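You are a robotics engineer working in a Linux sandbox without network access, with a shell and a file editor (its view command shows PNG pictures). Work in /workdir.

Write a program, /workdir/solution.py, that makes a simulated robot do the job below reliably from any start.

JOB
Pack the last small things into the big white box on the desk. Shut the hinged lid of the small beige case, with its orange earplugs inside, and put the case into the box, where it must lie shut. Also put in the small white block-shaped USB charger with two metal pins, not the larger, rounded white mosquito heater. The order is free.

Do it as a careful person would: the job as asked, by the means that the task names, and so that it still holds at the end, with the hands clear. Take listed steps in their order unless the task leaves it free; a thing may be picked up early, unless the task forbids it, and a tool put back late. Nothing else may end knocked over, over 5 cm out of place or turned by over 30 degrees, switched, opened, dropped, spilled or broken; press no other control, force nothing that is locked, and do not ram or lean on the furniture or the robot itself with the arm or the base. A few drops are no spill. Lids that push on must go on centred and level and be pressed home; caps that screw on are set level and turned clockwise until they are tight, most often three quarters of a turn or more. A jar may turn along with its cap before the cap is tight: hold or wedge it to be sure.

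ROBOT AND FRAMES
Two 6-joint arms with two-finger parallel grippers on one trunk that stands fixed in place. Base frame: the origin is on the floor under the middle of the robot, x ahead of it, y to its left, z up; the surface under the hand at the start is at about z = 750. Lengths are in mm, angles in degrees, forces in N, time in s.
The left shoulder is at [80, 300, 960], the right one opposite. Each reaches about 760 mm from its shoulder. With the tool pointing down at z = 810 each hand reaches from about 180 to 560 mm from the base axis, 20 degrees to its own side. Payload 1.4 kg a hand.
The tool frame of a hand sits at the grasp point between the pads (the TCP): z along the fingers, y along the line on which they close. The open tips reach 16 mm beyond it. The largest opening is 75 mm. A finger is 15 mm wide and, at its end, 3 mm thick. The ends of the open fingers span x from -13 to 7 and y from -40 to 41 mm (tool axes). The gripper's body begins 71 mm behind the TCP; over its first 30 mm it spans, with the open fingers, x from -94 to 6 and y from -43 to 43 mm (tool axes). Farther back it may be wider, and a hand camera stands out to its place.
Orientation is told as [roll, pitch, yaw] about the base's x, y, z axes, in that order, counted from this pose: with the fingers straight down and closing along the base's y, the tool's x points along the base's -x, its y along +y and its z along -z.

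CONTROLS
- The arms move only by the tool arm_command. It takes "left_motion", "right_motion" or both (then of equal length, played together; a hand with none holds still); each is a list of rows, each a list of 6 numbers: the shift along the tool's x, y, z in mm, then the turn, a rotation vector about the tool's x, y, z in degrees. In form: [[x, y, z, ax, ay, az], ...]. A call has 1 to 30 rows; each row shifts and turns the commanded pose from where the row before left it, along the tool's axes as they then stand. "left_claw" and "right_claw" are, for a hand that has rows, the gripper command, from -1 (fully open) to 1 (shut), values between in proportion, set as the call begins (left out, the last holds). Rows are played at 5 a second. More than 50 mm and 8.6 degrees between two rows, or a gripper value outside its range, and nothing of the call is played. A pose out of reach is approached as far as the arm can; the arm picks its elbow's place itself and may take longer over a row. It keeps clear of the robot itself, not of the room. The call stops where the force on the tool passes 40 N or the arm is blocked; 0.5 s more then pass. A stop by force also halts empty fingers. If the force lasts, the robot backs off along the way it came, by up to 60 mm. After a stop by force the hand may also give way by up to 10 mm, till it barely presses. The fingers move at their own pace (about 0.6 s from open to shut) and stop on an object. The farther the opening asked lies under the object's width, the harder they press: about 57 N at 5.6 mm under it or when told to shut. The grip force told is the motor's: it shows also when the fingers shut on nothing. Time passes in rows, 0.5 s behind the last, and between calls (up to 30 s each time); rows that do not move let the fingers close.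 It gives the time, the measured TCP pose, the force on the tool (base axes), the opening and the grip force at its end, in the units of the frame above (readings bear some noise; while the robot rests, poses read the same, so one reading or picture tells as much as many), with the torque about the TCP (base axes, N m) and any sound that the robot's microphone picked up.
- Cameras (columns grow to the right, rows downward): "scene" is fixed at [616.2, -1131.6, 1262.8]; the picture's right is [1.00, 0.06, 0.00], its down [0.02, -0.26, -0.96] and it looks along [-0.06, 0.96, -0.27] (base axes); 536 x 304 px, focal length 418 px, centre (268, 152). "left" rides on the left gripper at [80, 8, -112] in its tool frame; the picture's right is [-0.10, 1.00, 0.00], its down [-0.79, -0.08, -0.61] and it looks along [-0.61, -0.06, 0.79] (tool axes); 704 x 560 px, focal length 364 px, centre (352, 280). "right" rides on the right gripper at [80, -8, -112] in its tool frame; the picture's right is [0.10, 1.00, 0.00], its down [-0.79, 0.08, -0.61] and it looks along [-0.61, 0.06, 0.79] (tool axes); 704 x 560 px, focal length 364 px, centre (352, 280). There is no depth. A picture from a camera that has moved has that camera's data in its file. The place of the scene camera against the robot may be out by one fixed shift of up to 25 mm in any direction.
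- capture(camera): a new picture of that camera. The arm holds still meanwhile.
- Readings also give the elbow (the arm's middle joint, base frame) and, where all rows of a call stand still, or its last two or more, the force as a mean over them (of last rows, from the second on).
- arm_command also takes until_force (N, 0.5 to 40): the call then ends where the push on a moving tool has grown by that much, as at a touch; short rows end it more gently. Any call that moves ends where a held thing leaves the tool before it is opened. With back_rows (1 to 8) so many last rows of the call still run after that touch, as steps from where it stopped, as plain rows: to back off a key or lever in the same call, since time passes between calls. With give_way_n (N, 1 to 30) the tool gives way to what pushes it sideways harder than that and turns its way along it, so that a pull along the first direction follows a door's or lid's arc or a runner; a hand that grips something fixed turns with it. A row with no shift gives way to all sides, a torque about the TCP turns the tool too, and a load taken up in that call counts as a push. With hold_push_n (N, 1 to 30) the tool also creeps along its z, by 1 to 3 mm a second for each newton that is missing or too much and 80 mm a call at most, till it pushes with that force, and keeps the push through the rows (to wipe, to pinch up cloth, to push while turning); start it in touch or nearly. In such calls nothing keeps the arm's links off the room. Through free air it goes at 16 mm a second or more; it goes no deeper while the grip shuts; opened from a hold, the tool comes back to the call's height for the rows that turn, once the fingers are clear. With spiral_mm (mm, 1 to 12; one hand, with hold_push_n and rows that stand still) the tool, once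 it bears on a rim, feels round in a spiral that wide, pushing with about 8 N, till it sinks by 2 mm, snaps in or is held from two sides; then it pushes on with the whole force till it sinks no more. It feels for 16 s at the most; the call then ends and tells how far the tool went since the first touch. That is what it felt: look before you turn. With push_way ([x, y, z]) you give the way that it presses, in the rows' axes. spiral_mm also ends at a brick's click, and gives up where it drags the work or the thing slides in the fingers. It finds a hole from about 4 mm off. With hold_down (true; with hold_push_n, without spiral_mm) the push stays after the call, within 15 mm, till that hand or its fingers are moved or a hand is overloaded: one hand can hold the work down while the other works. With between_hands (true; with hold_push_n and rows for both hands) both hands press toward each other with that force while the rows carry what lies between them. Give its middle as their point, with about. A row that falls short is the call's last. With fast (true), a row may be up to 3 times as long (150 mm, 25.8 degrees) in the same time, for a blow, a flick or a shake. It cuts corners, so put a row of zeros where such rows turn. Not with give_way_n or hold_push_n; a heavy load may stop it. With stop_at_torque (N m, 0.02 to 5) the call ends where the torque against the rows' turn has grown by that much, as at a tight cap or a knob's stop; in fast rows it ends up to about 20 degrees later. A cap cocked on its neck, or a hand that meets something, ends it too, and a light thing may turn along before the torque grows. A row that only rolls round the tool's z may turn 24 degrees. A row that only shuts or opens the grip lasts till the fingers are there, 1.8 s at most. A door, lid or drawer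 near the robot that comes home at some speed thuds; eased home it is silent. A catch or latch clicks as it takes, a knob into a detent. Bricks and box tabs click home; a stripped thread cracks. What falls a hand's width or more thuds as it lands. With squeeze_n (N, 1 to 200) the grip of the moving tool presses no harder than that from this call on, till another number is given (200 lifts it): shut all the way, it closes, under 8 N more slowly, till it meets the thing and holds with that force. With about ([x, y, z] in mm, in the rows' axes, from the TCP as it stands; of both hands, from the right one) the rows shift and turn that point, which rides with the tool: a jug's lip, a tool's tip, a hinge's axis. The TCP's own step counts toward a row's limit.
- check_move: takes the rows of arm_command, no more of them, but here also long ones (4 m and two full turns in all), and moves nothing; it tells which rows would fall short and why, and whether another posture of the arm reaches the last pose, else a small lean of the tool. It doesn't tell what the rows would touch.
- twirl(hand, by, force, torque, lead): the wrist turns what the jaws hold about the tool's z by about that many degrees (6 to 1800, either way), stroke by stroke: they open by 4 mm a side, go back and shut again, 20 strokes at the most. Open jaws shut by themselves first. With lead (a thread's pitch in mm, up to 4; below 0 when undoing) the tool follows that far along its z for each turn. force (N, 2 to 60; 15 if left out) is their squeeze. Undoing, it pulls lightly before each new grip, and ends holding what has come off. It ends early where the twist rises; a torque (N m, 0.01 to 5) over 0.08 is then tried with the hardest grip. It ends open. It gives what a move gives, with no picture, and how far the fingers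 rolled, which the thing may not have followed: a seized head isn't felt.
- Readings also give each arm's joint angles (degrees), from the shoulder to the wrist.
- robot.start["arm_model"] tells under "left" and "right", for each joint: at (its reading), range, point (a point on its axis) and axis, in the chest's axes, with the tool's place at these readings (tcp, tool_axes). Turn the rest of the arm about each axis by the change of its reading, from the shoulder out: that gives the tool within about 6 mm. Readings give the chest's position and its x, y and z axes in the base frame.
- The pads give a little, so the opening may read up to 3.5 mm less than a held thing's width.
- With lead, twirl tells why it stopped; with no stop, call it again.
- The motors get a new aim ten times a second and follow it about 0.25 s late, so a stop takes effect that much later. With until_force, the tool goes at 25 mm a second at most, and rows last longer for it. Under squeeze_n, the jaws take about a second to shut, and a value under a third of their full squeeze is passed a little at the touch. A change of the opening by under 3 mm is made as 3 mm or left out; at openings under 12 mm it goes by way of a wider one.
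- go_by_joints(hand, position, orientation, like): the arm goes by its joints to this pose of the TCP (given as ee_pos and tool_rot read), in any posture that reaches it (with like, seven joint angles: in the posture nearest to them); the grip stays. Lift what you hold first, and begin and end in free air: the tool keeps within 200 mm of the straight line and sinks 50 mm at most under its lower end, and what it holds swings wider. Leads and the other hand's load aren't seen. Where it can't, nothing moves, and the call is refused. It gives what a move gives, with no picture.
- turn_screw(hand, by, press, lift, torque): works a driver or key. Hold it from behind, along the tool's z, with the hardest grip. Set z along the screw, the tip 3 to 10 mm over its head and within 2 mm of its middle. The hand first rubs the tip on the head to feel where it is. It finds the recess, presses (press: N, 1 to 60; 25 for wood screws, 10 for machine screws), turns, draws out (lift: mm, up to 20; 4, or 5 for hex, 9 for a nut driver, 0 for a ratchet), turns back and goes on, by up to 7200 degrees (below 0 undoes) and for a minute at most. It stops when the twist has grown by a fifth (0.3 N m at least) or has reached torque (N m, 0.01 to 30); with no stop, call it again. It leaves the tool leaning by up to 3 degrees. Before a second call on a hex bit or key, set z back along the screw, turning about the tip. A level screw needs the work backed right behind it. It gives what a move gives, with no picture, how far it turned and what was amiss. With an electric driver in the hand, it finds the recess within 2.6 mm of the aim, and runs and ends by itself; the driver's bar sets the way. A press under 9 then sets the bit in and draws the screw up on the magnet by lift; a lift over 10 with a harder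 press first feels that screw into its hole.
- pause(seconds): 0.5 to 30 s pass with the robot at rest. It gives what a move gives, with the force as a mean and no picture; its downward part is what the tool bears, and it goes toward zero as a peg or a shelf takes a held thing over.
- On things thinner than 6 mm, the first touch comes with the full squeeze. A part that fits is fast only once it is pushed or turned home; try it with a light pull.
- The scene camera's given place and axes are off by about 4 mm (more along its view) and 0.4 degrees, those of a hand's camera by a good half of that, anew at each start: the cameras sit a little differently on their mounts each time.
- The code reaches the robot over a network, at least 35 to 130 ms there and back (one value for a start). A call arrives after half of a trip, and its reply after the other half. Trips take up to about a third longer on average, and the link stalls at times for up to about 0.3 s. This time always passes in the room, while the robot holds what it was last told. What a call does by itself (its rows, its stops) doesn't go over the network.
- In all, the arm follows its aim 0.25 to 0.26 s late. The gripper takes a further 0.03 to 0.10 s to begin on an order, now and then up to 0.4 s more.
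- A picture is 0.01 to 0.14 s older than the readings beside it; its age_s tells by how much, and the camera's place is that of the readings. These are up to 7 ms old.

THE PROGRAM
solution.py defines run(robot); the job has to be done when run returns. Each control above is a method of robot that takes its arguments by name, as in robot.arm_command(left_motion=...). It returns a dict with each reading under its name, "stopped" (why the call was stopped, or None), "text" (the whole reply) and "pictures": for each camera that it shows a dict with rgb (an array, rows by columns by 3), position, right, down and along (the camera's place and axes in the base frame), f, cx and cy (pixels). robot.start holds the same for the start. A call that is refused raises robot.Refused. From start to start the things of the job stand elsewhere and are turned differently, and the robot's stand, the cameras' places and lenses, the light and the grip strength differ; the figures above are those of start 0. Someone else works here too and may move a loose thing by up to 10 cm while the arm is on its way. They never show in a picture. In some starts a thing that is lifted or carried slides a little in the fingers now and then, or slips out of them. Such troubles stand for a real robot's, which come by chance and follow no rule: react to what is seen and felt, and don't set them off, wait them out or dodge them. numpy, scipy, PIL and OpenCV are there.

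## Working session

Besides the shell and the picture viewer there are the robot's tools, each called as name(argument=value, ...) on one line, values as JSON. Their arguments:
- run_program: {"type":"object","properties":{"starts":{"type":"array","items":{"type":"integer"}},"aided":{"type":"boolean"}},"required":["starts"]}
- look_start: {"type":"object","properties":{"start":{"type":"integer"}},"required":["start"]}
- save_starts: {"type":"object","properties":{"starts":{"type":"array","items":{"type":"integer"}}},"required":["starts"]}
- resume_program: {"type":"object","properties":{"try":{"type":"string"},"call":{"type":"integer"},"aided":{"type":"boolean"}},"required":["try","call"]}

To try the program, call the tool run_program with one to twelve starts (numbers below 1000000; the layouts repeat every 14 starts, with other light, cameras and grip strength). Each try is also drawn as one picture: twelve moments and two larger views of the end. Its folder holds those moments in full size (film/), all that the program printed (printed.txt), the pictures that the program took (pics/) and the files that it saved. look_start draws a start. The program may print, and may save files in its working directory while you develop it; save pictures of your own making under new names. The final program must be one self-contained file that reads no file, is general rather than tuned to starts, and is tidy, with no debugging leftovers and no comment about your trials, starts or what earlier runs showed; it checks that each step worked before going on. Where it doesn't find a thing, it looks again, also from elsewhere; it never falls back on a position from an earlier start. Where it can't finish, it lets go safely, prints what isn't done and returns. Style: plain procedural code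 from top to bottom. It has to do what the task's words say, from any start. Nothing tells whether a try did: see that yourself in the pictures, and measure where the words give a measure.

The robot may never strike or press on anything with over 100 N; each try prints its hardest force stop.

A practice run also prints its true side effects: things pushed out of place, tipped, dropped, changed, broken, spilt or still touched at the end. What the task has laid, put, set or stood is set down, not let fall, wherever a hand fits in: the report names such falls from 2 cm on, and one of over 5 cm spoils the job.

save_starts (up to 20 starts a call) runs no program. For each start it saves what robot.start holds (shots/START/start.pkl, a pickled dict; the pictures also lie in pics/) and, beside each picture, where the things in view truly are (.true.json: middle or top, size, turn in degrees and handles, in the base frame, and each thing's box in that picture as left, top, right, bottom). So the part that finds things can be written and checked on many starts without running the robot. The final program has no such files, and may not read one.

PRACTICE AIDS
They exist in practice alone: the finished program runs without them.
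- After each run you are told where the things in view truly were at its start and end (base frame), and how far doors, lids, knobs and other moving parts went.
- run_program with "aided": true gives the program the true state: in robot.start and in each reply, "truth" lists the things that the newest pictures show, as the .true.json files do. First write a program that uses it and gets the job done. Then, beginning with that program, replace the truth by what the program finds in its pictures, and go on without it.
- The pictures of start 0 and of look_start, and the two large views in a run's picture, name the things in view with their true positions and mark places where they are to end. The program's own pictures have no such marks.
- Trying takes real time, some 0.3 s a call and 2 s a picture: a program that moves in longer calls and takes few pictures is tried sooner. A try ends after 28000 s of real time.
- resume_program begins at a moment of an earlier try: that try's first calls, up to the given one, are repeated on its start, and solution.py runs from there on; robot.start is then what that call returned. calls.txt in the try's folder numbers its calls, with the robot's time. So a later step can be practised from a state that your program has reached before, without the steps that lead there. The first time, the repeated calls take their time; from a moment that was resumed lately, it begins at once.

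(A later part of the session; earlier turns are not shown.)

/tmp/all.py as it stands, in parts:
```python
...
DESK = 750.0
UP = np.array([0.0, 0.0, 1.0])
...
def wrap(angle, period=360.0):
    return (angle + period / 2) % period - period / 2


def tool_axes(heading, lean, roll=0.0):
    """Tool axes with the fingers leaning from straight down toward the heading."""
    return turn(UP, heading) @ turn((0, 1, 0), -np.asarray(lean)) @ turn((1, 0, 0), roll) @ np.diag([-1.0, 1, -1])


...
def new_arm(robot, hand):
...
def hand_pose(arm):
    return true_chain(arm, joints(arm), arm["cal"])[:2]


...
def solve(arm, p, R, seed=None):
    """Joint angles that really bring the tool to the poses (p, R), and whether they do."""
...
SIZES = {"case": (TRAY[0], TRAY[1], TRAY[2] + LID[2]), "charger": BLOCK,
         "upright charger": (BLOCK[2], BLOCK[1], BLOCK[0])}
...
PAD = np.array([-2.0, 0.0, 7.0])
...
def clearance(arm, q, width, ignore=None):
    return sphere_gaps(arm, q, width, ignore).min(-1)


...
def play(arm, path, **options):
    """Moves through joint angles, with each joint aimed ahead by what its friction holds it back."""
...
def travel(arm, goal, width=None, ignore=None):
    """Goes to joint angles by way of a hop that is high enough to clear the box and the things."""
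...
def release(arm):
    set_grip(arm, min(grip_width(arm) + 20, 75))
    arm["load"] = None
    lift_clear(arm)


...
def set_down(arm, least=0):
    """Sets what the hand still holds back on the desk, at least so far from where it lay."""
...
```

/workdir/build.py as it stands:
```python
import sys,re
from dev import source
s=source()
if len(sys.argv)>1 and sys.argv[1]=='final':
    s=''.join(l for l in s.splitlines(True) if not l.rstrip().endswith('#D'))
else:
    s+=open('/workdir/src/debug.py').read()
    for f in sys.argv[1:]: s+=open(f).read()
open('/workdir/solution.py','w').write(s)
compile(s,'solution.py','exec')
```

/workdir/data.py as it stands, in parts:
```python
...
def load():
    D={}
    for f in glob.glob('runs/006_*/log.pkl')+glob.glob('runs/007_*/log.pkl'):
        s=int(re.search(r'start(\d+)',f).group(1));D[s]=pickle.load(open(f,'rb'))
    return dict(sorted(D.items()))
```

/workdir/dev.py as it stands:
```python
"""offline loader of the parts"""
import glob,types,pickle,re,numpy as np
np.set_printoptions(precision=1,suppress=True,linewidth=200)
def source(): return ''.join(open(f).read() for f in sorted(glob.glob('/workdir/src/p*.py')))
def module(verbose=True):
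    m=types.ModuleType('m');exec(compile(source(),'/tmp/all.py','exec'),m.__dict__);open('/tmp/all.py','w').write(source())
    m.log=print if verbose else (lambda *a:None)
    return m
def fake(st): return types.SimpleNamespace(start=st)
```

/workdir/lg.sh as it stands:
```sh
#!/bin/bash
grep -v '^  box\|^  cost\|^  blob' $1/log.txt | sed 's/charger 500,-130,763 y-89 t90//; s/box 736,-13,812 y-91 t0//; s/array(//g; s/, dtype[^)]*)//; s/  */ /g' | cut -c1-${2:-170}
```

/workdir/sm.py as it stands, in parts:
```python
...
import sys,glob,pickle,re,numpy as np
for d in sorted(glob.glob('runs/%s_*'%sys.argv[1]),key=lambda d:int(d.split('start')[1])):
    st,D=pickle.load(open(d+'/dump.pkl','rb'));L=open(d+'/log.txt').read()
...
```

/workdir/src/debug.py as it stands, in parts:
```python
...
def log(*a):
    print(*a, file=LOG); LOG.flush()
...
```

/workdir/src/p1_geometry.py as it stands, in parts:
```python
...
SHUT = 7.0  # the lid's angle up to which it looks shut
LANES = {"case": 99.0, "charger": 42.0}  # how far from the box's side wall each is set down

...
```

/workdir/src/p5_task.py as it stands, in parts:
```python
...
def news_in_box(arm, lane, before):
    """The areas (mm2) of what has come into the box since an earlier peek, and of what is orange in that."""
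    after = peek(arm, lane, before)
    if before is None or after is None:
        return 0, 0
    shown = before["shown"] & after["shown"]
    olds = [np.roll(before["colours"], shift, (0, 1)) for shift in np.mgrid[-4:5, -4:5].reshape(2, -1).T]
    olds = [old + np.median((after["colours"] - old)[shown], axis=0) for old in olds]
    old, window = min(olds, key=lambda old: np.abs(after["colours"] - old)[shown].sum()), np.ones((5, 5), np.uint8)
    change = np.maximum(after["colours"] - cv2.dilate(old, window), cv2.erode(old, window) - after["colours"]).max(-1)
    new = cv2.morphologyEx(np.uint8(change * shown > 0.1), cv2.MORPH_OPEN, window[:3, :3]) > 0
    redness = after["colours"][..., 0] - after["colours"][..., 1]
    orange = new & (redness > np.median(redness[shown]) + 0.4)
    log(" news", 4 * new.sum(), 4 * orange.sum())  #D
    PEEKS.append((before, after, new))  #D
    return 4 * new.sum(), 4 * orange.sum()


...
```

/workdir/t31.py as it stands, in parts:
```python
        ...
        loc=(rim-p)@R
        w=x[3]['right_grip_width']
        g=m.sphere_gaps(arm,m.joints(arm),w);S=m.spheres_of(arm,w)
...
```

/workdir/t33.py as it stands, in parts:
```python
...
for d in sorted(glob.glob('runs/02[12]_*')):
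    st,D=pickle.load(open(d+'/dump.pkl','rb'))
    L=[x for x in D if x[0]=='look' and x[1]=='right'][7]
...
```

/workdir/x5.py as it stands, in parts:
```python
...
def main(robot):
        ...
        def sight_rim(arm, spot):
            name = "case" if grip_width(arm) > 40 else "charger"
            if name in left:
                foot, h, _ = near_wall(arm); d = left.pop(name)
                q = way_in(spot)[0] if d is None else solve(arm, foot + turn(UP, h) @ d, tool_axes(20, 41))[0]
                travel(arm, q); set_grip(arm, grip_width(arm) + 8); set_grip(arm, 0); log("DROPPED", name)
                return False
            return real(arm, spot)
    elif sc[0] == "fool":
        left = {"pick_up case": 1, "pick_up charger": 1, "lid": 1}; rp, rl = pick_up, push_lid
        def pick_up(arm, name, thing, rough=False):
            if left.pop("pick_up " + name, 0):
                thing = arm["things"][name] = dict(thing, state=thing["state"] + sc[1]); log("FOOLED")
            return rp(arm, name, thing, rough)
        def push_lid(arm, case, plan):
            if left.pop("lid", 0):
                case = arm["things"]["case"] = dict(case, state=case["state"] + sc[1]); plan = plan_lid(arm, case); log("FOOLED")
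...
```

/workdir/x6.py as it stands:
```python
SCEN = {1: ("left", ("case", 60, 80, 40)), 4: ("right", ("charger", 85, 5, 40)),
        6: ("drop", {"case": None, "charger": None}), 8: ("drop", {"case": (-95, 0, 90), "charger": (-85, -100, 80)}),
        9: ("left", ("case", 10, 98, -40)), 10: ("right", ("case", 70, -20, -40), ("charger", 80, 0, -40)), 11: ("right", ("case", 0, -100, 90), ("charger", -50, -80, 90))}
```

run_program(starts=[0,2,11,24,25,27], aided=true)

```text
start 0: the program ran to its end; ended at 218 s after 121 calls; force stops 0; side effects: none; picture: runs/027_start0/film.png
truly, at the start (base frame, mm): earplug case lid middle [508.0, 0.0, 785.0], turned to 100.0 degrees (shut 0.0, open 115.0); beige earplug case middle [480.0, 0.0, 757.0], turned -90.0 degrees; big white box middle [736.0, -63.0, 812.0], turned -91.0 degrees; white usb charger middle [500.0, -180.0, 763.0], turned -89.0 degrees; orange earplug middle [474.0, 0.0, 759.0], turned 0.0 degrees; orange earplug middle [486.0, 0.0, 759.0], turned -179.0 degrees; thick white supply flex middle [614.0, 562.0, 738.0]; white carton of cotton pads middle [668.0, 72.0, 762.0], turned -91.0 degrees; flat white carton of floss middle [733.0, 71.0, 758.0], turned -91.0 degrees
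truly, at the end (base frame, mm): earplug case lid middle [715.0, -118.0, 783.0], turned to -0.0 degrees (shut 0.0, open 115.0); beige earplug case middle [713.0, -116.0, 773.0], turned -91.0 degrees; big white box middle [736.0, -63.0, 812.0], turned -91.0 degrees; thick white supply flex middle [614.0, 562.0, 738.0]; white carton of cotton pads middle [668.0, 72.0, 762.0], turned -91.0 degrees; orange earplug middle [723.0, -124.0, 771.0], turned 168.0 degrees; orange earplug middle [720.0, -111.0, 774.0], turned 153.0 degrees; flat white carton of floss middle [733.0, 71.0, 758.0], turned -91.0 degrees
truly, parts that move: earplug case lid turns from 0 (shut) to 115 (open) degrees: 100 at the start, -0 to 100 on the way, -0 at the end
The charger and the shut case are in the box.

start 2: the program ran to its end; ended at 246 s after 140 calls; force stops 0; side effects: none; picture: runs/027_start2/film.png
truly, at the start (base frame, mm): earplug case lid middle [508.0, 50.0, 785.0], turned to 100.0 degrees (shut 0.0, open 115.0); beige earplug case middle [480.0, 50.0, 757.0], turned -90.0 degrees; big white box middle [736.0, -13.0, 812.0], turned -91.0 degrees; white usb charger middle [500.0, -130.0, 763.0], turned -89.0 degrees; orange earplug middle [474.0, 50.0, 759.0], turned 0.0 degrees; orange earplug middle [486.0, 50.0, 759.0], turned -179.0 degrees; white carton of cotton pads middle [668.0, 122.0, 762.0], turned -91.0 degrees; flat white carton of floss middle [733.0, 121.0, 758.0], turned -91.0 degrees; thick white supply flex middle [614.0, 612.0, 738.0]
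truly, at the end (base frame, mm): earplug case lid middle [687.0, -60.0, 778.0], turned to -0.0 degrees (shut 0.0, open 115.0); beige earplug case middle [688.0, -57.0, 768.0], turned -90.0 degrees; big white box middle [736.0, -13.0, 812.0], turned -91.0 degrees; white carton of cotton pads middle [668.0, 122.0, 762.0], turned -91.0 degrees; orange earplug middle [698.0, -66.0, 767.0], turned -168.0 degrees; flat white carton of floss middle [733.0, 121.0, 758.0], turned -91.0 degrees; orange earplug middle [692.0, -55.0, 770.0], turned 153.0 degrees; thick white supply flex middle [614.0, 612.0, 738.0]
truly, parts that move: earplug case lid turns from 0 (shut) to 115 (open) degrees: 100 at the start, -0 to 100 on the way, -0 at the end
The charger and the shut case are in the box.

start 11: the program ran to its end; ended at 232 s after 121 calls; force stops 0; side effects: white usb charger was let fall 2 cm into its place; picture: runs/027_start11/film.png
truly, at the start (base frame, mm): earplug case lid middle [508.0, 50.0, 785.0], turned to 100.0 degrees (shut 0.0, open 115.0); beige earplug case middle [480.0, 50.0, 757.0], turned -90.0 degrees; big white box middle [736.0, -13.0, 812.0], turned -91.0 degrees; white usb charger middle [500.0, -130.0, 763.0], turned -89.0 degrees; orange earplug middle [474.0, 50.0, 759.0], turned 0.0 degrees; orange earplug middle [486.0, 50.0, 759.0], turned -179.0 degrees; white carton of cotton pads middle [668.0, 122.0, 762.0], turned -91.0 degrees; flat white carton of floss middle [733.0, 121.0, 758.0], turned -91.0 degrees; thick white supply flex middle [614.0, 612.0, 738.0]; slim white toothbrush carton middle [739.0, 53.0, 762.0], turned -91.0 degrees; cap of the shampoo tube middle [722.0, 21.0, 767.0],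 turned -92.0 degrees
truly, at the end (base frame, mm): earplug case lid middle [729.0, -65.0, 780.0], turned to -0.0 degrees (shut 0.0, open 115.0); beige earplug case middle [727.0, -64.0, 770.0], turned -51.0 degrees; big white box middle [736.0, -13.0, 812.0], turned -91.0 degrees; white carton of cotton pads middle [668.0, 122.0, 762.0], turned -91.0 degrees; flat white carton of floss middle [733.0, 121.0, 758.0], turned -91.0 degrees; thick white supply flex middle [614.0, 612.0, 738.0]; orange earplug middle [733.0, -71.0, 769.0], turned -148.0 degrees; orange earplug middle [741.0, -64.0, 768.0], turned -122.0 degrees; slim white toothbrush carton middle [739.0, 53.0, 762.0], turned -91.0 degrees; cap of the shampoo tube middle [722.0, 21.0, 767.0], turned -92.0 degrees
truly, parts that move: earplug case lid turns from 0 (shut) to 115 (open) degrees: 100 at the start, -0 to 100 on the way, -0 at the end
The charger and the shut case are in the box.

start 24: the program ran to its end; ended at 228 s after 120 calls; force stops 0; side effects: none; picture: runs/027_start24/film.png
truly, at the start (base frame, mm): earplug case lid middle [508.0, 50.0, 785.0], turned to 100.0 degrees (shut 0.0, open 115.0); beige earplug case middle [480.0, 50.0, 757.0], turned -90.0 degrees; big white box middle [736.0, -13.0, 812.0], turned -91.0 degrees; white usb charger middle [500.0, -130.0, 763.0], turned -89.0 degrees; orange earplug middle [474.0, 50.0, 759.0], turned 0.0 degrees; orange earplug middle [486.0, 50.0, 759.0], turned -179.0 degrees; cap of the body lotion tube middle [637.0, -95.0, 767.0], turned -91.0 degrees; white tube of body lotion middle [690.0, -95.0, 760.0], turned -91.0 degrees; broad white shoe cloth carton middle [735.0, -136.0, 762.0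], turned -91.0 degrees; pale pouch with a shower cap middle [686.0, -49.0, 759.0]; thick white supply flex middle [614.0, 612.0, 738.0]; cap of the shampoo tube middle [722.0, 21.0, 767.0], turned -92.0 degrees
truly, at the end (base frame, mm): earplug case lid middle [732.0, -67.0, 779.0], turned to -0.0 degrees (shut 0.0, open 115.0); beige earplug case middle [730.0, -66.0, 769.0], turned -86.0 degrees; big white box middle [736.0, -13.0, 812.0], turned -91.0 degrees; white usb charger middle [720.0, -121.0, 785.0], turned 112.0 degrees; cap of the body lotion tube middle [637.0, -95.0, 767.0], turned -91.0 degrees; white tube of body lotion middle [690.0, -95.0, 760.0], turned -91.0 degrees; broad white shoe cloth carton middle [735.0, -136.0, 762.0], turned -91.0 degrees; pale pouch with a shower cap middle [687.0, -49.0, 759.0]; thick white supply flex middle [614.0, 612.0, 738.0]; orange earplug middle [741.0, -73.0, 766.0], turned 180.0 degrees; orange earplug middle [738.0, -58.0, 769.0], turned 165.0 degrees; cap of the shampoo tube middle [722.0, 21.0, 767.0], turned -92.0 degrees
truly, parts that move: earplug case lid turns from 0 (shut) to 115 (open) degrees: 100 at the start, -0 to 100 on the way, -0 at the end
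The charger and the shut case are in the box.

start 25: the program ran to its end; ended at 240 s after 125 calls; force stops 0; side effects: beige earplug case was let fall 3 cm into its place; picture: runs/027_start25/film.png
truly, at the start (base frame, mm): earplug case lid middle [508.0, 50.0, 785.0], turned to 100.0 degrees (shut 0.0, open 115.0); beige earplug case middle [480.0, 50.0, 757.0], turned -90.0 degrees; big white box middle [736.0, -13.0, 812.0], turned -91.0 degrees; white usb charger middle [500.0, -130.0, 763.0], turned -89.0 degrees; orange earplug middle [474.0, 50.0, 759.0], turned 0.0 degrees; orange earplug middle [486.0, 50.0, 759.0], turned -179.0 degrees; white carton of cotton pads middle [668.0, 122.0, 762.0], turned -91.0 degrees; pale pouch with a shower cap middle [686.0, -49.0, 759.0]; flat white carton of floss middle [733.0, 121.0, 758.0], turned -91.0 degrees; thick white supply flex middle [614.0, 612.0, 738.0]; slim white toothbrush carton middle [739.0, 53.0, 762.0], turned -91.0 degrees
truly, at the end (base frame, mm): earplug case lid middle [743.0, -59.0, 774.0], turned to -0.0 degrees (shut 0.0, open 115.0); beige earplug case middle [742.0, -59.0, 764.0], turned -91.0 degrees; big white box middle [736.0, -13.0, 812.0], turned -91.0 degrees; white carton of cotton pads middle [668.0, 122.0, 762.0], turned -91.0 degrees; pale pouch with a shower cap middle [683.0, -49.0, 760.0]; flat white carton of floss middle [733.0, 121.0, 758.0], turned -91.0 degrees; thick white supply flex middle [614.0, 612.0, 738.0]; orange earplug middle [744.0, -66.0, 765.0], turned 179.0 degrees; orange earplug middle [752.0, -68.0, 763.0], turned 175.0 degrees; slim white toothbrush carton middle [739.0, 53.0, 762.0], turned -91.0 degrees
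truly, parts that move: earplug case lid turns from 0 (shut) to 115 (open) degrees: 100 at the start, -0 to 100 on the way, -0 at the end
The charger and the shut case are in the box.

start 27: the program ran to its end; ended at 221 s after 118 calls; force stops 0; side effects: none; picture: runs/027_start27/film.png
truly, at the start (base frame, mm): earplug case lid middle [508.0, 50.0, 785.0], turned to 100.0 degrees (shut 0.0, open 115.0); beige earplug case middle [480.0, 50.0, 757.0], turned -90.0 degrees; big white box middle [736.0, -13.0, 812.0], turned -91.0 degrees; white usb charger middle [500.0, -130.0, 763.0], turned -89.0 degrees; orange earplug middle [474.0, 50.0, 759.0], turned 0.0 degrees; orange earplug middle [486.0, 50.0, 759.0], turned -179.0 degrees; thick white supply flex middle [614.0, 612.0, 738.0]
truly, at the end (base frame, mm): earplug case lid middle [714.0, -63.0, 784.0], turned to -0.0 degrees (shut 0.0, open 115.0); beige earplug case middle [714.0, -61.0, 773.0], turned -53.0 degrees; big white box middle [736.0, -13.0, 812.0], turned -91.0 degrees; orange earplug middle [705.0, -68.0, 774.0], turned -88.0 degrees; thick white supply flex middle [614.0, 612.0, 738.0]; orange earplug middle [714.0, -66.0, 774.0], turned 31.0 degrees
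truly, parts that move: earplug case lid turns from 0 (shut) to 115 (open) degrees: 100 at the start, -0 to 100 on the way, -0 at the end; red switch of the socket block turns from -12 (shut) to 12 (open) degrees: -12 at the start, -12 to -12 on the way, -12 at the end
The charger and the shut case are in the box.
```

```bash
cd /workdir && python3 sm.py 027; for s in 11 24 25 27; do echo $s; ./lg.sh runs/027_start$s 200 | grep -v "settle\|follow" | sed 's/ charger 500,-130,763 y-89 t90//' > /tmp/l.txt; grep -m1 -A8 "grip plan" /tmp/l.txt >/dev/null; awk '/ w 5[0-9.]* 3[0-9]/{c++; if(c==1||c==3)print}' /tmp/l.txt; grep -m1 " entry" /tmp/l.txt; grep -m1 -B1 -A1 " down" /tmp/l.txt; done
```

```text
start0 t218 lid2 grip3 entry2 case 713,-116,773 t17 chg 717,-170,785 t90 | case rel 696,-118,784 chg rel 717,-169,789 | news ['2640 0', '1964 0']
start2 t246 lid2 grip3 entry2 case 688,-57,768 t15 chg 721,-125,785 t90 | case rel 688,-69,785 chg rel 720,-123,788 | news ['3228 0', '1132 0']
start11 t231 lid2 grip3 entry2 case 727,-64,770 t18 chg 726,-122,785 t90 | case rel 704,-67,795 chg rel 725,-122,806 | news ['3600 0', '2176 0']
start24 t228 lid2 grip3 entry2 case 730,-66,769 t17 chg 720,-121,785 t90 | case rel 700,-67,791 chg rel 720,-121,788 | news ['2668 0', '1952 0']
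start25 t239 lid2 grip3 entry2 case 742,-59,764 t10 chg 721,-119,785 t90 | case rel 704,-69,802 chg rel 720,-119,804 | news ['2124 0', '1488 0']
start27 t220 lid2 grip3 entry2 case 714,-61,773 t8 chg 719,-121,785 t90 | case rel 702,-68,794 chg rel 719,-119,800 | news ['2400 0', '2316 0']
11
 >49 t88 [489.4 65.4 770.5] F [-0. 1. 3.] w 53.2 33.1 lid -0 case 476,51,757 y-93 t0 
 >51 t92 [488.3 64.5 826.1] F [ 1. -1. -3.] w 53.2 33.1 lid 0 case 475,51,812 y-93 t0 
 entry [[702.0, -63.0, 933.0], [718.0, -57.0, 854.0], [722.0, -56.0, 809.0]] [56. 49. 45. 33. 21. 13. 8. 9. 7.] [ 21. 81. 28. 17. 100. 11.]
 >68 t123 [721.5 -56.6 807.8] F [-9. -3. 1.] w 53.2 32.9 lid 0 case 704,-67,795 y-84 t10 
 down True [721.5 -56.6 807.8] 5.8
 >69 t125 [724.4 -54.4 812.7] F [-3. -2. -0.] w 62.0 0.1 lid -0 case 727,-64,770 y-51 t18 
24
 >48 t90 [467.2 53.9 768.9] F [ 2. 2. -0.] w 53.2 32.8 lid 0 case 476,47,758 y-92 t0 
 >50 t93 [463.5 50.7 823.1] F [ 0. 0. -1.] w 53.2 32.6 lid 0 case 472,43,811 y-92 t1 
 entry [[669.0, -67.0, 921.0], [686.0, -61.0, 843.0], [690.0, -60.0, 798.0]] [39. 37. 36. 25. 14. 10. 9. 10. 7.] [ 22. 76. 35. 19. 104. 19.]
 >67 t124 [691.3 -59.9 801.5] F [-5. -2. 1.] w 53.2 32.6 lid 0 case 700,-67,791 y-90 t7 
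 down True [691.3 -59.9 801.5] 8.8
 >68 t126 [690.3 -59.4 800.9] F [-0. -0. -1.] w 62.2 0.0 lid -0 case 730,-66,769 y-86 t17 
25
 >49 t88 [481.1 58.2 764.7] F [0. 0. 1.] w 53.5 33.4 lid -0 case 472,47,757 y-94 t0 
 >51 t92 [480.1 58.8 823.8] F [ 0. -1. -3.] w 53.5 33.0 lid 0 case 471,47,815 y-94 t0 
 entry [[699.0, -63.0, 932.0], [715.0, -58.0, 852.0], [718.0, -57.0, 807.0]] [58. 50. 43. 33. 20. 13. 8. 9. 7.] [ 21. 81. 28. 19. 100. 12.]
 >68 t124 [718.1 -56.3 805.4] F [-7. -3. 1.] w 53.5 32.9 lid 0 case 704,-69,802 y-85 t10 
 down True [718.1 -56.3 805.4] 5.3
 >69 t126 [720.5 -55.6 806.6] F [6. 3. 1.] w 62.4 0.1 lid -0 case 742,-59,764 y-91 t10 
27
 >46 t80 [480.1 50.4 769.5] F [-1. -3. 2.] w 53.4 32.7 lid -0 case 469,50,758 y-100 t0 
 >48 t84 [480.2 50.6 825.9] F [ 0. -0. -3.] w 53.4 32.5 lid 0 case 468,50,813 y-100 t1 
 entry [[704.0, -70.0, 933.0], [720.0, -65.0, 853.0], [723.0, -65.0, 808.0]] [57. 49. 45. 34. 21. 13. 8. 9. 7.] [20. 81. 28. 19. 98. 16.]
 >65 t116 [722.6 -64.8 807.5] F [-11. -4. 1.] w 52.9 30.8 lid 0 case 702,-68,794 y-84 t17 
 down True [722.6 -64.8 807.5] 6.9
 >66 t118 [724.4 -64.1 810.1] F [-5. -2. 1.] w 63.0 0.0 lid -0 case 714,-61,773 y-53 t8 
```

```bash
cd /workdir && cat > t34.py <<'E'
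from dev import *
import sys
m=module(False)
for d in sorted(sum([glob.glob('runs/%s_*'%a) for a in sys.argv[1:]],[])):
    st,D=pickle.load(open(d+'/dump.pkl','rb'))
    arm=m.new_arm(fake(st),'right');prev=None;last={};o=''
    for i,x in enumerate(D):
        if x[0]=='look':
            if x[1]=='right': arm['cal']=x[2];arm['boxes']=x[3]
            continue
        r=x[3]
        T={('case' if 'beige' in t['name'] else 'chg' if 'usb ch' in t['name'] else 'box' if 'big white' in t['name'] else ''):t for t in r.get('truth',[])}
        if x[1]=='right' and prev and r['right_grip_force']>20 and prev['right_grip_force']<5 and r['right_grip_width']>20:
            n='case' if r['right_grip_width']>40 else 'chg'
            arm['reply']=prev;p,R=m.hand_pose(arm)
            off=np.array(last['box']['centre'][:2])-arm['boxes'][-1][:2]
            a,b=last[n],T[n]
            o+=' | %s pad %s moved %s %d'%(n,(p+R@m.PAD+[*off,0]-[*a['centre'][:2],750]).round(),np.subtract(b['centre'],a['centre']),(b['yaw']-a['yaw'])*(n=='case'))
        last.update(T)
        if x[1]=='right':prev=r
    print(d[5:],re.sub(' +',' ',o))
E
python3 t34.py 021 023 027
```

```text
021_start11  | chg pad [ 0. -7. 21.] moved [-2. 0. 0.] 0 | case pad [-2. -2. 15.] moved [ 0. -3. 1.] 0
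021_start2  | chg pad [-2. -4. 22.] moved [0. 0. 0.] 0 | case pad [-3. 3. 17.] moved [-1. 0. 0.] 0 | case pad [-2. 1. 15.] moved [ 0. -2. 0.] 0 | case pad [ 3. 7. 14.] moved [1. 5. 1.] 0 | case pad [-2. 4. 14.] moved [ 0. -1. 1.] 0 | case pad [ 7. 10. 18.] moved [0. 5. 0.] 0 | case pad [-0. 7. 17.] moved [ 0. -1. 1.] 1 | case pad [ 1. 6. 16.] moved [ 1. -3. 1.] 0
021_start23  | chg pad [-1. -6. 20.] moved [0. 0. 0.] 0 | case pad [-1. 4. 18.] moved [ 0. -1. 1.] 0
021_start24  | chg pad [ 1. -14. 19.] moved [1. 0. 0.] 0 | case pad [-1. -5. 16.] moved [-1. -4. 1.] 1
021_start25  | chg pad [ 1. -12. 19.] moved [-2. 0. 0.] 0 | case pad [ 0. -2. 17.] moved [0. 1. 1.] 1
021_start26  | chg pad [ 2. -8. 25.] moved [4. 0. 0.] 0 | case pad [-3. 0. 16.] moved [ 0. -1. 1.] 0
021_start27  | chg pad [ 4. -10. 22.] moved [2. 0. 0.] 0 | case pad [ 1. -1. 17.] moved [1. 2. 0.] 0
021_start28  | chg pad [ 2. -8. 23.] moved [2. 0. 0.] 0 | case pad [-3. -1. 17.] moved [-1. -2. 1.] 0
023_start31  | chg pad [ 2. -14. 19.] moved [-3. 0. 0.] 0 | case pad [-5. -5. 16.] moved [ 0. -2. 0.] 1
023_start36  | chg pad [ 0. -14. 21.] moved [2. 0. 2.] 0 | case pad [-2. -5. 17.] moved [ 0. -5. 1.] 0
027_start0  | case pad [ 5. -5. 15.] moved [-1. -3. 1.] -1 | chg pad [-0. -9. 19.] moved [-1. 0. 0.] 0
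027_start11  | case pad [ 5. -1. 18.] moved [1. 1. 0.] 0 | chg pad [ 1. -9. 19.] moved [-2. 1. 0.] 0
027_start2  | case pad [ 6. 5. 15.] moved [0. 4. 1.] 0 | chg pad [-1. -4. 21.] moved [-1. 0. 0.] 0
027_start24  | case pad [ 8. -5. 15.] moved [ 0. -3. 1.] 0 | chg pad [-0. -9. 21.] moved [-2. 0. 0.] 0
027_start25  | case pad [ 5. -7. 14.] moved [ 0. -4. 0.] 0 | chg pad [ 1. -13. 19.] moved [-2. 0. 0.] 0
027_start27  | case pad [ 6. -4. 17.] moved [ 0. -2. 1.] 0 | chg pad [-0. -9. 21.] moved [-1. 0. 0.] 0
```

```bash
cd /workdir && sed -i 's/LANES = {"case": 99.0/LANES = {"case": 113.0/' src/p1_geometry.py && python3 build.py
```

```text
(no output)
```

run_program(starts=[0,11,24,25,27,31], aided=true)

```text
start 0: the program ran to its end; ended at 216 s after 122 calls; force stops 0; side effects: none; picture: runs/028_start0/film.png
truly, at the start (base frame, mm): earplug case lid middle [508.0, 0.0, 785.0], turned to 100.0 degrees (shut 0.0, open 115.0); beige earplug case middle [480.0, 0.0, 757.0], turned -90.0 degrees; big white box middle [736.0, -63.0, 812.0], turned -91.0 degrees; white usb charger middle [500.0, -180.0, 763.0], turned -89.0 degrees; orange earplug middle [474.0, 0.0, 759.0], turned 0.0 degrees; orange earplug middle [486.0, 0.0, 759.0], turned -179.0 degrees; thick white supply flex middle [614.0, 562.0, 738.0]; white carton of cotton pads middle [668.0, 72.0, 762.0], turned -91.0 degrees; flat white carton of floss middle [733.0, 71.0, 758.0], turned -91.0 degrees
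truly, at the end (base frame, mm): earplug case lid middle [696.0, -107.0, 782.0], turned to -0.0 degrees (shut 0.0, open 115.0); beige earplug case middle [698.0, -105.0, 772.0], turned -87.0 degrees; big white box middle [736.0, -63.0, 812.0], turned -91.0 degrees; orange earplug middle [690.0, -114.0, 771.0], turned -28.0 degrees; orange earplug middle [687.0, -98.0, 773.0], turned -75.0 degrees; thick white supply flex middle [614.0, 562.0, 738.0]; white carton of cotton pads middle [668.0, 72.0, 762.0], turned -91.0 degrees; flat white carton of floss middle [733.0, 71.0, 758.0], turned -91.0 degrees
truly, parts that move: earplug case lid turns from 0 (shut) to 115 (open) degrees: 100 at the start, -0 to 100 on the way, -0 at the end
The charger and the shut case are in the box.

start 11: the program ran to its end; ended at 231 s after 123 calls; force stops 0; side effects: beige earplug case was let fall 3 cm into its place; picture: runs/028_start11/film.png
truly, at the start (base frame, mm): earplug case lid middle [508.0, 50.0, 785.0], turned to 100.0 degrees (shut 0.0, open 115.0); beige earplug case middle [480.0, 50.0, 757.0], turned -90.0 degrees; big white box middle [736.0, -13.0, 812.0], turned -91.0 degrees; white usb charger middle [500.0, -130.0, 763.0], turned -89.0 degrees; orange earplug middle [474.0, 50.0, 759.0], turned 0.0 degrees; orange earplug middle [486.0, 50.0, 759.0], turned -179.0 degrees; white carton of cotton pads middle [668.0, 122.0, 762.0], turned -91.0 degrees; flat white carton of floss middle [733.0, 121.0, 758.0], turned -91.0 degrees; thick white supply flex middle [614.0, 612.0, 738.0]; slim white toothbrush carton middle [739.0, 53.0, 762.0], turned -91.0 degrees; cap of the shampoo tube middle [722.0, 21.0, 767.0],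 turned -92.0 degrees
truly, at the end (base frame, mm): earplug case lid middle [708.0, -31.0, 780.0], turned to -0.0 degrees (shut 0.0, open 115.0); beige earplug case middle [709.0, -34.0, 770.0], turned -152.0 degrees; big white box middle [734.0, -14.0, 812.0], turned -92.0 degrees; white carton of cotton pads middle [667.0, 122.0, 762.0], turned -92.0 degrees; flat white carton of floss middle [732.0, 120.0, 758.0], turned -92.0 degrees; thick white supply flex middle [614.0, 612.0, 738.0]; orange earplug middle [706.0, -32.0, 771.0], turned -66.0 degrees; orange earplug middle [702.0, -25.0, 769.0], turned 110.0 degrees; slim white toothbrush carton middle [738.0, 52.0, 762.0], turned -92.0 degrees; cap of the shampoo tube middle [721.0, 20.0, 767.0], turned -92.0 degrees
truly, parts that move: earplug case lid turns from 0 (shut) to 115 (open) degrees: 100 at the start, -0 to 100 on the way, -0 at the end
The charger and the shut case are in the box.

start 24: the program ran to its end; ended at 229 s after 121 calls; force stops 0; side effects: none; picture: runs/028_start24/film.png
truly, at the start (base frame, mm): earplug case lid middle [508.0, 50.0, 785.0], turned to 100.0 degrees (shut 0.0, open 115.0); beige earplug case middle [480.0, 50.0, 757.0], turned -90.0 degrees; big white box middle [736.0, -13.0, 812.0], turned -91.0 degrees; white usb charger middle [500.0, -130.0, 763.0], turned -89.0 degrees; orange earplug middle [474.0, 50.0, 759.0], turned 0.0 degrees; orange earplug middle [486.0, 50.0, 759.0], turned -179.0 degrees; cap of the body lotion tube middle [637.0, -95.0, 767.0], turned -91.0 degrees; white tube of body lotion middle [690.0, -95.0, 760.0], turned -91.0 degrees; broad white shoe cloth carton middle [735.0, -136.0, 762.0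], turned -91.0 degrees; pale pouch with a shower cap middle [686.0, -49.0, 759.0]; thick white supply flex middle [614.0, 612.0, 738.0]; cap of the shampoo tube middle [722.0, 21.0, 767.0], turned -92.0 degrees
truly, at the end (base frame, mm): earplug case lid middle [691.0, -61.0, 780.0], turned to -0.0 degrees (shut 0.0, open 115.0); beige earplug case middle [692.0, -58.0, 770.0], turned -90.0 degrees; big white box middle [736.0, -13.0, 812.0], turned -91.0 degrees; white usb charger middle [720.0, -121.0, 785.0], turned 112.0 degrees; cap of the body lotion tube middle [637.0, -95.0, 767.0], turned -91.0 degrees; white tube of body lotion middle [690.0, -95.0, 760.0], turned -91.0 degrees; orange earplug middle [681.0, -66.0, 768.0], turned -19.0 degrees; broad white shoe cloth carton middle [735.0, -136.0, 762.0], turned -91.0 degrees; orange earplug middle [700.0, -67.0, 770.0], turned -170.0 degrees; pale pouch with a shower cap middle [685.0, -49.0, 759.0]; thick white supply flex middle [614.0, 612.0, 738.0]; cap of the shampoo tube middle [722.0, 21.0, 767.0], turned -92.0 degrees
truly, parts that move: earplug case lid turns from 0 (shut) to 115 (open) degrees: 100 at the start, -0 to 100 on the way, -0 at the end
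The charger and the shut case are in the box.

start 25: the program ran to its end; ended at 237 s after 125 calls; force stops 0; side effects: beige earplug case was let fall 3 cm into its place; picture: runs/028_start25/film.png
truly, at the start (base frame, mm): earplug case lid middle [508.0, 50.0, 785.0], turned to 100.0 degrees (shut 0.0, open 115.0); beige earplug case middle [480.0, 50.0, 757.0], turned -90.0 degrees; big white box middle [736.0, -13.0, 812.0], turned -91.0 degrees; white usb charger middle [500.0, -130.0, 763.0], turned -89.0 degrees; orange earplug middle [474.0, 50.0, 759.0], turned 0.0 degrees; orange earplug middle [486.0, 50.0, 759.0], turned -179.0 degrees; white carton of cotton pads middle [668.0, 122.0, 762.0], turned -91.0 degrees; pale pouch with a shower cap middle [686.0, -49.0, 759.0]; flat white carton of floss middle [733.0, 121.0, 758.0], turned -91.0 degrees; thick white supply flex middle [614.0, 612.0, 738.0]; slim white toothbrush carton middle [739.0, 53.0, 762.0], turned -91.0 degrees
truly, at the end (base frame, mm): earplug case lid middle [705.0, -60.0, 780.0], turned to -0.0 degrees (shut 0.0, open 115.0); beige earplug case middle [706.0, -57.0, 770.0], turned -87.0 degrees; big white box middle [736.0, -13.0, 812.0], turned -91.0 degrees; white carton of cotton pads middle [668.0, 122.0, 762.0], turned -91.0 degrees; orange earplug middle [706.0, -73.0, 766.0], turned -84.0 degrees; orange earplug middle [697.0, -60.0, 770.0], turned -60.0 degrees; flat white carton of floss middle [733.0, 121.0, 758.0], turned -91.0 degrees; thick white supply flex middle [614.0, 612.0, 738.0]; pale pouch with a shower cap middle [687.0, -45.0, 759.0]; slim white toothbrush carton middle [739.0, 53.0, 762.0], turned -91.0 degrees
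truly, parts that move: earplug case lid turns from 0 (shut) to 115 (open) degrees: 100 at the start, -0 to 100 on the way, -0 at the end
The charger and the shut case are in the box.

start 27: the program ran to its end; ended at 234 s after 122 calls; force stops 0; side effects: beige earplug case was let fall 2 cm into its place; white usb charger was let fall 2 cm into its place; picture: runs/028_start27/film.png
truly, at the start (base frame, mm): earplug case lid middle [508.0, 50.0, 785.0], turned to 100.0 degrees (shut 0.0, open 115.0); beige earplug case middle [480.0, 50.0, 757.0], turned -90.0 degrees; big white box middle [736.0, -13.0, 812.0], turned -91.0 degrees; white usb charger middle [500.0, -130.0, 763.0], turned -89.0 degrees; orange earplug middle [474.0, 50.0, 759.0], turned 0.0 degrees; orange earplug middle [486.0, 50.0, 759.0], turned -179.0 degrees; thick white supply flex middle [614.0, 612.0, 738.0]
truly, at the end (base frame, mm): earplug case lid middle [706.0, -61.0, 781.0], turned to -0.0 degrees (shut 0.0, open 115.0); beige earplug case middle [707.0, -58.0, 771.0], turned -90.0 degrees; big white box middle [736.0, -13.0, 812.0], turned -91.0 degrees; orange earplug middle [697.0, -67.0, 769.0], turned -27.0 degrees; orange earplug middle [706.0, -67.0, 769.0], turned 14.0 degrees; thick white supply flex middle [614.0, 612.0, 738.0]
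truly, parts that move: earplug case lid turns from 0 (shut) to 115 (open) degrees: 100 at the start, -0 to 100 on the way, -0 at the end; red switch of the socket block turns from -12 (shut) to 12 (open) degrees: -12 at the start, -12 to -12 on the way, -12 at the end
The charger and the shut case are in the box.

start 31: the program ran to its end; ended at 226 s after 121 calls; force stops 0; side effects: none; picture: runs/028_start31/film.png
truly, at the start (base frame, mm): earplug case lid middle [508.0, 50.0, 785.0], turned to 100.0 degrees (shut 0.0, open 115.0); beige earplug case middle [480.0, 50.0, 757.0], turned -90.0 degrees; big white box middle [736.0, -13.0, 812.0], turned -91.0 degrees; white usb charger middle [500.0, -130.0, 763.0], turned -89.0 degrees; orange earplug middle [474.0, 50.0, 759.0], turned 0.0 degrees; orange earplug middle [486.0, 50.0, 759.0], turned -179.0 degrees; white carton of cotton pads middle [668.0, 122.0, 762.0], turned -91.0 degrees; flat white carton of floss middle [733.0, 121.0, 758.0], turned -91.0 degrees; thick white supply flex middle [614.0, 612.0, 738.0]; slim white toothbrush carton middle [739.0, 53.0, 762.0], turned -91.0 degrees
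truly, at the end (base frame, mm): earplug case lid middle [707.0, -61.0, 780.0], turned to -0.0 degrees (shut 0.0, open 115.0); beige earplug case middle [708.0, -58.0, 770.0], turned -90.0 degrees; big white box middle [736.0, -13.0, 812.0], turned -91.0 degrees; white carton of cotton pads middle [668.0, 122.0, 762.0], turned -91.0 degrees; orange earplug middle [697.0, -67.0, 768.0], turned -19.0 degrees; flat white carton of floss middle [733.0, 121.0, 758.0], turned -91.0 degrees; thick white supply flex middle [614.0, 612.0, 738.0]; orange earplug middle [714.0, -67.0, 770.0], turned 179.0 degrees; slim white toothbrush carton middle [739.0, 53.0, 762.0], turned -91.0 degrees
truly, parts that move: earplug case lid turns from 0 (shut) to 115 (open) degrees: 100 at the start, -0 to 100 on the way, -0 at the end; red switch of the socket block turns from -12 (shut) to 12 (open) degrees: -12 at the start, -12 to -12 on the way, -12 at the end
The charger and the shut case are in the box.
```

```bash
cd /workdir && python3 sm.py 028
```

```text
start0 t216 lid2 grip3 entry2 case 698,-105,772 t12 chg 716,-173,785 t90 | case rel 700,-104,785 chg rel 717,-173,790 | news ['1264 0', '1628 0']
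start11 t231 lid2 grip3 entry2 box 734,-14,812 t0 case 709,-34,770 t15 chg 715,-127,785 t90 | case rel 705,-57,802 chg rel 716,-126,798 | news ['4068 0', '2264 0']
start24 t228 lid2 grip3 entry2 case 692,-58,770 t17 chg 720,-121,785 t90 | case rel 698,-56,789 chg rel 720,-120,786 | news ['1560 0', '2248 0']
start25 t237 lid2 grip3 entry2 case 706,-57,770 t19 chg 720,-122,785 t90 | case rel 703,-56,803 chg rel 718,-122,800 | news ['2052 0', '1620 0']
start27 t234 lid2 grip3 entry2 case 707,-58,771 t19 chg 722,-119,785 t90 | case rel 702,-56,802 chg rel 722,-119,806 | news ['1832 0', '2228 0']
start31 t226 lid2 grip3 entry2 case 708,-58,770 t17 chg 723,-122,785 t90 | case rel 709,-55,791 chg rel 722,-121,798 | news ['2896 0', '2328 0']
```

```bash
cd /workdir && sed -i 's/LANES = {"case": 113.0/LANES = {"case": 108.0/' src/p1_geometry.py; ./lg.sh runs/026_start10 190 | grep -v "settle\|follow" | sed 's/ lid -*0 case [-0-9,]* y[-0-9]* t[0-9]*//' | awk '/news/{c++} c==1' | grep -v "travel hop . *0. *0.. [0-9.]* [0-9][0-9]" | grep -v "LOOK True {}" | sed -n 2,48p
```

```text
 >129 t224 [664.2 -84.3 952.3] F [-1. -1. -1.] w 0.0 11.9 box 741,-13,812 y-90 t0 charger 602,-135,763 y-150 t90 
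 travel hop [-6. 0.] 3.0 31.0 [ 564. -134. 861.]
 >131 t230 [ 563.6 -132.7 861.6] F [-1. 0. 0.] w 0.0 12.4 box 741,-13,812 y-90 t0 charger 602,-135,763 y-150 t90 
 >133 t233 [ 519.3 -146.7 965.9] F [-2. -0. -1.] w 0.0 11.7 box 741,-13,812 y-90 t0 charger 602,-135,763 y-150 t90 
 >135 t239 [ 566.1 -212. 920.4] F [-7. -1. -1.] w 0.0 11.6 box 741,-13,812 y-90 t0 charger 602,-135,763 y-150 t90 
 @136 LOOK True {'charger': ('char', [ 586.9, -132.3, 30.9, 0. , 0.2]), 1.0)}
 grip plan 0 41 0 0 inf -1.0
 grip plan 0 41 -22 0 3.9 12.0
 grip plan 0 41 -22 0 3.9 12.0
 travel hop [-10. 9.] 3.0 14.0 [ 581. -133. 834.]
 >137 t246 [ 571.9 -135.9 842.5] F [-9. -4. 0.] w 54.4 0.1 box 741,-13,812 y-90 t0 charger 602,-135,763 y-150 t90 
 >138 t248 [ 578.4 -133.7 832.9] F [-5. -2. -0.] w 54.4 0.0 box 741,-13,812 y-90 t0 charger 602,-135,763 y-150 t90 
 @139 LOOK False {}
 still there [-2.8 3.1 -0.1 0. 2.2] 0.66
 grip plan 0 41 -22 0 3.9 12.0
 >140 t249 [ 578.1 -133.8 804.9] F [-3. -2. 1.] w 54.4 0.1 box 741,-13,812 y-90 t0 charger 602,-135,763 y-150 t90 
 >141 t250 [ 580. -134.3 805.3] F [-3. -1. 0.] w 54.4 0.1 box 741,-13,812 y-90 t0 charger 602,-135,763 y-150 t90 
 >142 t252 [ 579.2 -133.6 774.3] F [ 0. -0. 1.] w 54.4 0.1 box 741,-13,812 y-90 t0 charger 602,-135,763 y-150 t90 
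 >143 t254 [ 578.9 -134.8 773. ] F [-1. -1. 3.] w 27.6 34.3 box 748,-10,812 y-89 t0 charger 608,-140,763 y70 t90 
 >144 t256 [ 578.9 -134.8 773. ] F [-0. -0. 2.] w 27.6 33.5 box 748,-10,812 y-89 t0 charger 609,-140,763 y72 t90 
 >145 t258 [ 577.7 -133.5 828.4] F [ 1. 0. -2.] w 27.6 33.1 box 748,-10,812 y-89 t0 charger 608,-140,817 y55 t90 
 place [-80. 5. 0.] 27.0
 travel hop [0. 0.] 1.0 -4.0 [ 501. -128. 834.]
 >146 t260 [ 498.1 -128.1 831.1] F [ 4. 1. -2.] w 27.6 33.9 box 748,-10,812 y-89 t0 charger 525,-134,818 y16 t89 
 >147 t261 [ 499.4 -128.4 831.7] F [ 2. 1. -2.] w 27.6 33.6 box 748,-10,812 y-89 t0 charger 526,-133,819 y11 t89 
 >148 t264 [ 499.9 -128.2 774.9] F [-1. -0. 3.] w 27.6 34.0 box 748,-10,812 y-89 t0 charger 526,-134,763 y-131 t90 
 >149 t265 [ 499.7 -127.5 774.8] F [ 0. -0. 3.] w 47.5 0.1 box 748,-10,812 y-89 t0 charger 526,-135,763 y-172 t90 
 >150 t267 [ 498.2 -128.3 832.8] F [ 1. -0. -2.] w 47.5 0.1 box 748,-10,812 y-89 t0 charger 526,-135,763 y-172 t90 
 >151 t270 [ 495.4 -125.9 861.5] F [-6. -2. -0.] w 0.0 0.1 box 748,-10,812 y-89 t0 charger 526,-135,763 y-172 t90 
 @152 LOOK True {'charger': ('char', [ 507.9, -130.9, 8.4, 0. , 0.9]), 0.95)}
 grip plan 0 41 0 0 -4.1 26.0
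 grip plan 0 41 0 0 -4.1 26.0
 >153 t273 [ 500.1 -132.2 833.1] F [ 1. 0. -0.] w 53.5 0.1 box 748,-10,812 y-89 t0 charger 526,-135,763 y-172 t90 
 @154 LOOK True {'charger': ('char', [ 506.5, -128.4, 8.6, 0. , 0.8]), 0.94)}
 still there [-1.5 2.5 0.2 0. -0.1] 0.94
 grip plan 0 41 0 0 -4.1 26.0
 >155 t275 [ 498.2 -130.7 805. ] F [-1. -2. 1.] w 53.5 0.0 box 748,-10,812 y-89 t0 charger 526,-135,763 y-172 t90 
 >156 t276 [ 499.3 -130.3 805.2] F [ 2. 2. -2.] w 53.5 0.0 box 748,-10,812 y-89 t0 charger 526,-135,763 y-172 t90 
 >157 t277 [ 500.1 -130. 806.2] F [ 0. -1. -2.] w 53.5 0.0 box 748,-10,812 y-89 t0 charger 526,-135,763 y-172 t90 
 >158 t279 [ 497.7 -129. 771.5] F [-1. -0. 3.] w 53.5 0.0 box 748,-10,812 y-89 t0 charger 526,-135,763 y-172 t90 
 >159 t280 [ 499.3 -130.4 772.7] F [ 1. 2. -2.] w 53.5 0.0 box 748,-10,812 y-89 t0 charger 526,-135,763 y-172 t90 
 >160 t281 [ 500.1 -129.1 776.4] F [ 2. 1. -2.] w 53.5 0.0 box 748,-10,812 y-89 t0 charger 526,-135,763 y-172 t90 
 >161 t284 [ 500.4 -129. 777.2] F [ 3. 1. -1.] w 27.4 34.4 box 748,-10,812 y-89 t0 charger 526,-134,763 y91 t90 
 >162 t285 [ 500.7 -128.8 778. ] F [ 2. 1. -0.] w 27.4 34.4 box 748,-10,812 y-89 t0 charger 526,-134,763 y92 t90 
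 >163 t287 [ 497.4 -130.2 830.6] F [-0. -0. -3.] w 27.4 34.6 box 748,-10,812 y-89 t0 charger 523,-135,816 y33 t89 
 spot [ 712. -114. 775.] [ 21. 78. 31. 21. 114. 9. 0.] -0.0
 travel hop [-6. 0.] 7.0 37.0 [ 581. -118. 968.]
```

```bash
cd /workdir && python3 - <<'E'
def sub(f,a,b):
    s=open(f).read(); assert s.count(a)==1,(f,a,s.count(a)); open(f,'w').write(s.replace(a,b))
f='src/p5_task.py'
sub(f,'''    """The areas (mm2) of what has come into the box since an earlier peek, and of what is orange in that."""
''','''    """The areas (mm2) of what has come into the box since an earlier peek, and of what is orange in that.

    Both are zero where the two peeks differ by more than one thing can account for.
    """
''')
sub(f,'''    return 4 * new.sum(), 4 * orange.sum()
''','''    return (4 * new.sum(), 4 * orange.sum()) if 4 * new.sum() < 8000 else (0, 0)
''')
E
awk '/JOB/{on=1} on' runs/026_start1/log.txt | grep -E "plan|place|still|news" | cut -c1-70 | tr '\n' ';'; python3 - <<'E'
import pickle,itertools
st,D=pickle.load(open('/workdir/runs/026_start1/dump.pkl','rb'))
print();print([(k,len(list(g))) for k,g in itertools.groupby(x[1] for x in D)])
E
```

```text
 lid plan -180 10 -15 -10.0 inf 28.0; grip plan 0 41 0 0 -4.1 19.0; grip plan 0 41 0 0 -4.1 19.0; still there [-0.1 -0.6  0.2 -0.  -0.2] 0.82; grip plan 0 41 0 0 -4.1 18.0; place [-28. -76.   0.] 28.0; lid plan -60 40 15 32.0 9.5 45.0; grip plan 0 41 0 0 -4.1 20.0; grip plan 0 41 0 0 -4.1 20.0; still there [ 1.2  2.3  0.2 -3.3 -1.1] 0.76; grip plan 0 41 0 0 -4.1 20.0; place [-30. -29.   0.] 27.0; lid plan -75 30 15 22.0 6.9 47.0; still there [ 1.2 -1.3  0.5  2.3 -1.7] 0.55; lid plan -120 10 15 8.0 3.1 51.0; still there [ 2.   0.7  2.4 -0.5 -0.9] 0.62; lid plan -75 20 0 5.0 2.4 41.0; still there [ 2.1 -0.7 -0.6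  0.5 -2.2] 0.61; lid plan -120 10 0 -5.0 0.5 58.0; still there [ 1.2  1.7  0.  -3.1 -2.7] 0.76; grip plan 0 41 0 0 -4.1 20.0; grip plan 0 41 0 0 -4.1 20.0; still there [ 0.1 -0.7 -0.  -0.1 -0. ] 0.97; grip plan 0 41 0 0 -4.1 20.0; news 2568 0; grip plan 0 41 0 0 -4.1 26.0; grip plan 0 41 0 0 -4.1 26.0; still there [ 1.1 -2.4  0.1  0.  -0.6] 1.0; grip plan 0 41 0 0 -4.1 26.0; news 1636 0;
[('left', 29), ('right', 189), ('left', 1), ('right', 1)]
```

```bash
cd /workdir && python3 - <<'E'
s=open('x5.py').read()
s=s.replace('''    elif sc[0] == "fool":''','''    elif sc[0] == "fetch":
        global plan_grip, plan_lid, fetch
        block = set(sc[1:]); g, l, ft = plan_grip, plan_lid, fetch
        blocked = lambda arm, t: arm["hand"] == "right" and t["shape"].split()[-1] in block
        plan_grip = lambda arm, t, rough=False: None if blocked(arm, t) else g(arm, t, rough)
        plan_lid = lambda arm, t: None if blocked(arm, t) else l(arm, t)
        def fetch(arm, helper, name):
            block.discard(name); log("FETCH"); return ft(arm, helper, name)
    elif sc[0] == "tip":
        left = dict(sc[1]); rp = pick_up
        def pick_up(arm, name, thing, rough=False):
            global plan_grip
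            if name not in left: return rp(arm, name, thing, rough)
            l0, l1, h1, xy, z = left.pop(name); size = SIZES[thing["shape"]]
            R = tool_axes(wrap(thing["state"][2] - 45, 180) + 45, l0); pad = np.r_[thing["state"][:2], DESK + size[2] - 9]
            q, ok = solve(arm, pad + np.outer([58, 32, 16, 0], UP) - R @ PAD, R)
            g = plan_grip; plan_grip = lambda *a, **k: (q, size[1]); got = rp(arm, name, thing, True); plan_grip = g
            R = tool_axes(h1, l1); q, ok2 = solve(arm, np.r_[xy, DESK + z] + np.outer([50, 0], UP) - R @ PAD, R)
            log("TIP", got, ok, ok2, np.round(clearance(arm, q, 60)))
            if got and ok2.all() and travel(arm, q[0]): play(arm, q[1:], step=10.0); release(arm)
            set_down(arm); return False
    elif sc[0] == "fool":''')
open('x5.py','w').write(s)
open('x6.py','w').write('''SCEN = {1: ("fetch", "case", "charger"), 4: ("tip", {"case": (50, -35, 0, (410, -80), 32), "charger": (-38, 48, 20, (480, -200), 25)}),
  8: ("tip", {"case": (50, -55, 0, (370, -80), 110), "charger": (50, -35, 0, (400, -220), 110)}), 9: ("tip", {"case": (-30, 75, 20, (500, -30), 130), "charger": (-30, 75, 20, (500, -200), 130)})}
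''')
E
python3 build.py x5.py x6.py
```

```text
(no output)
```

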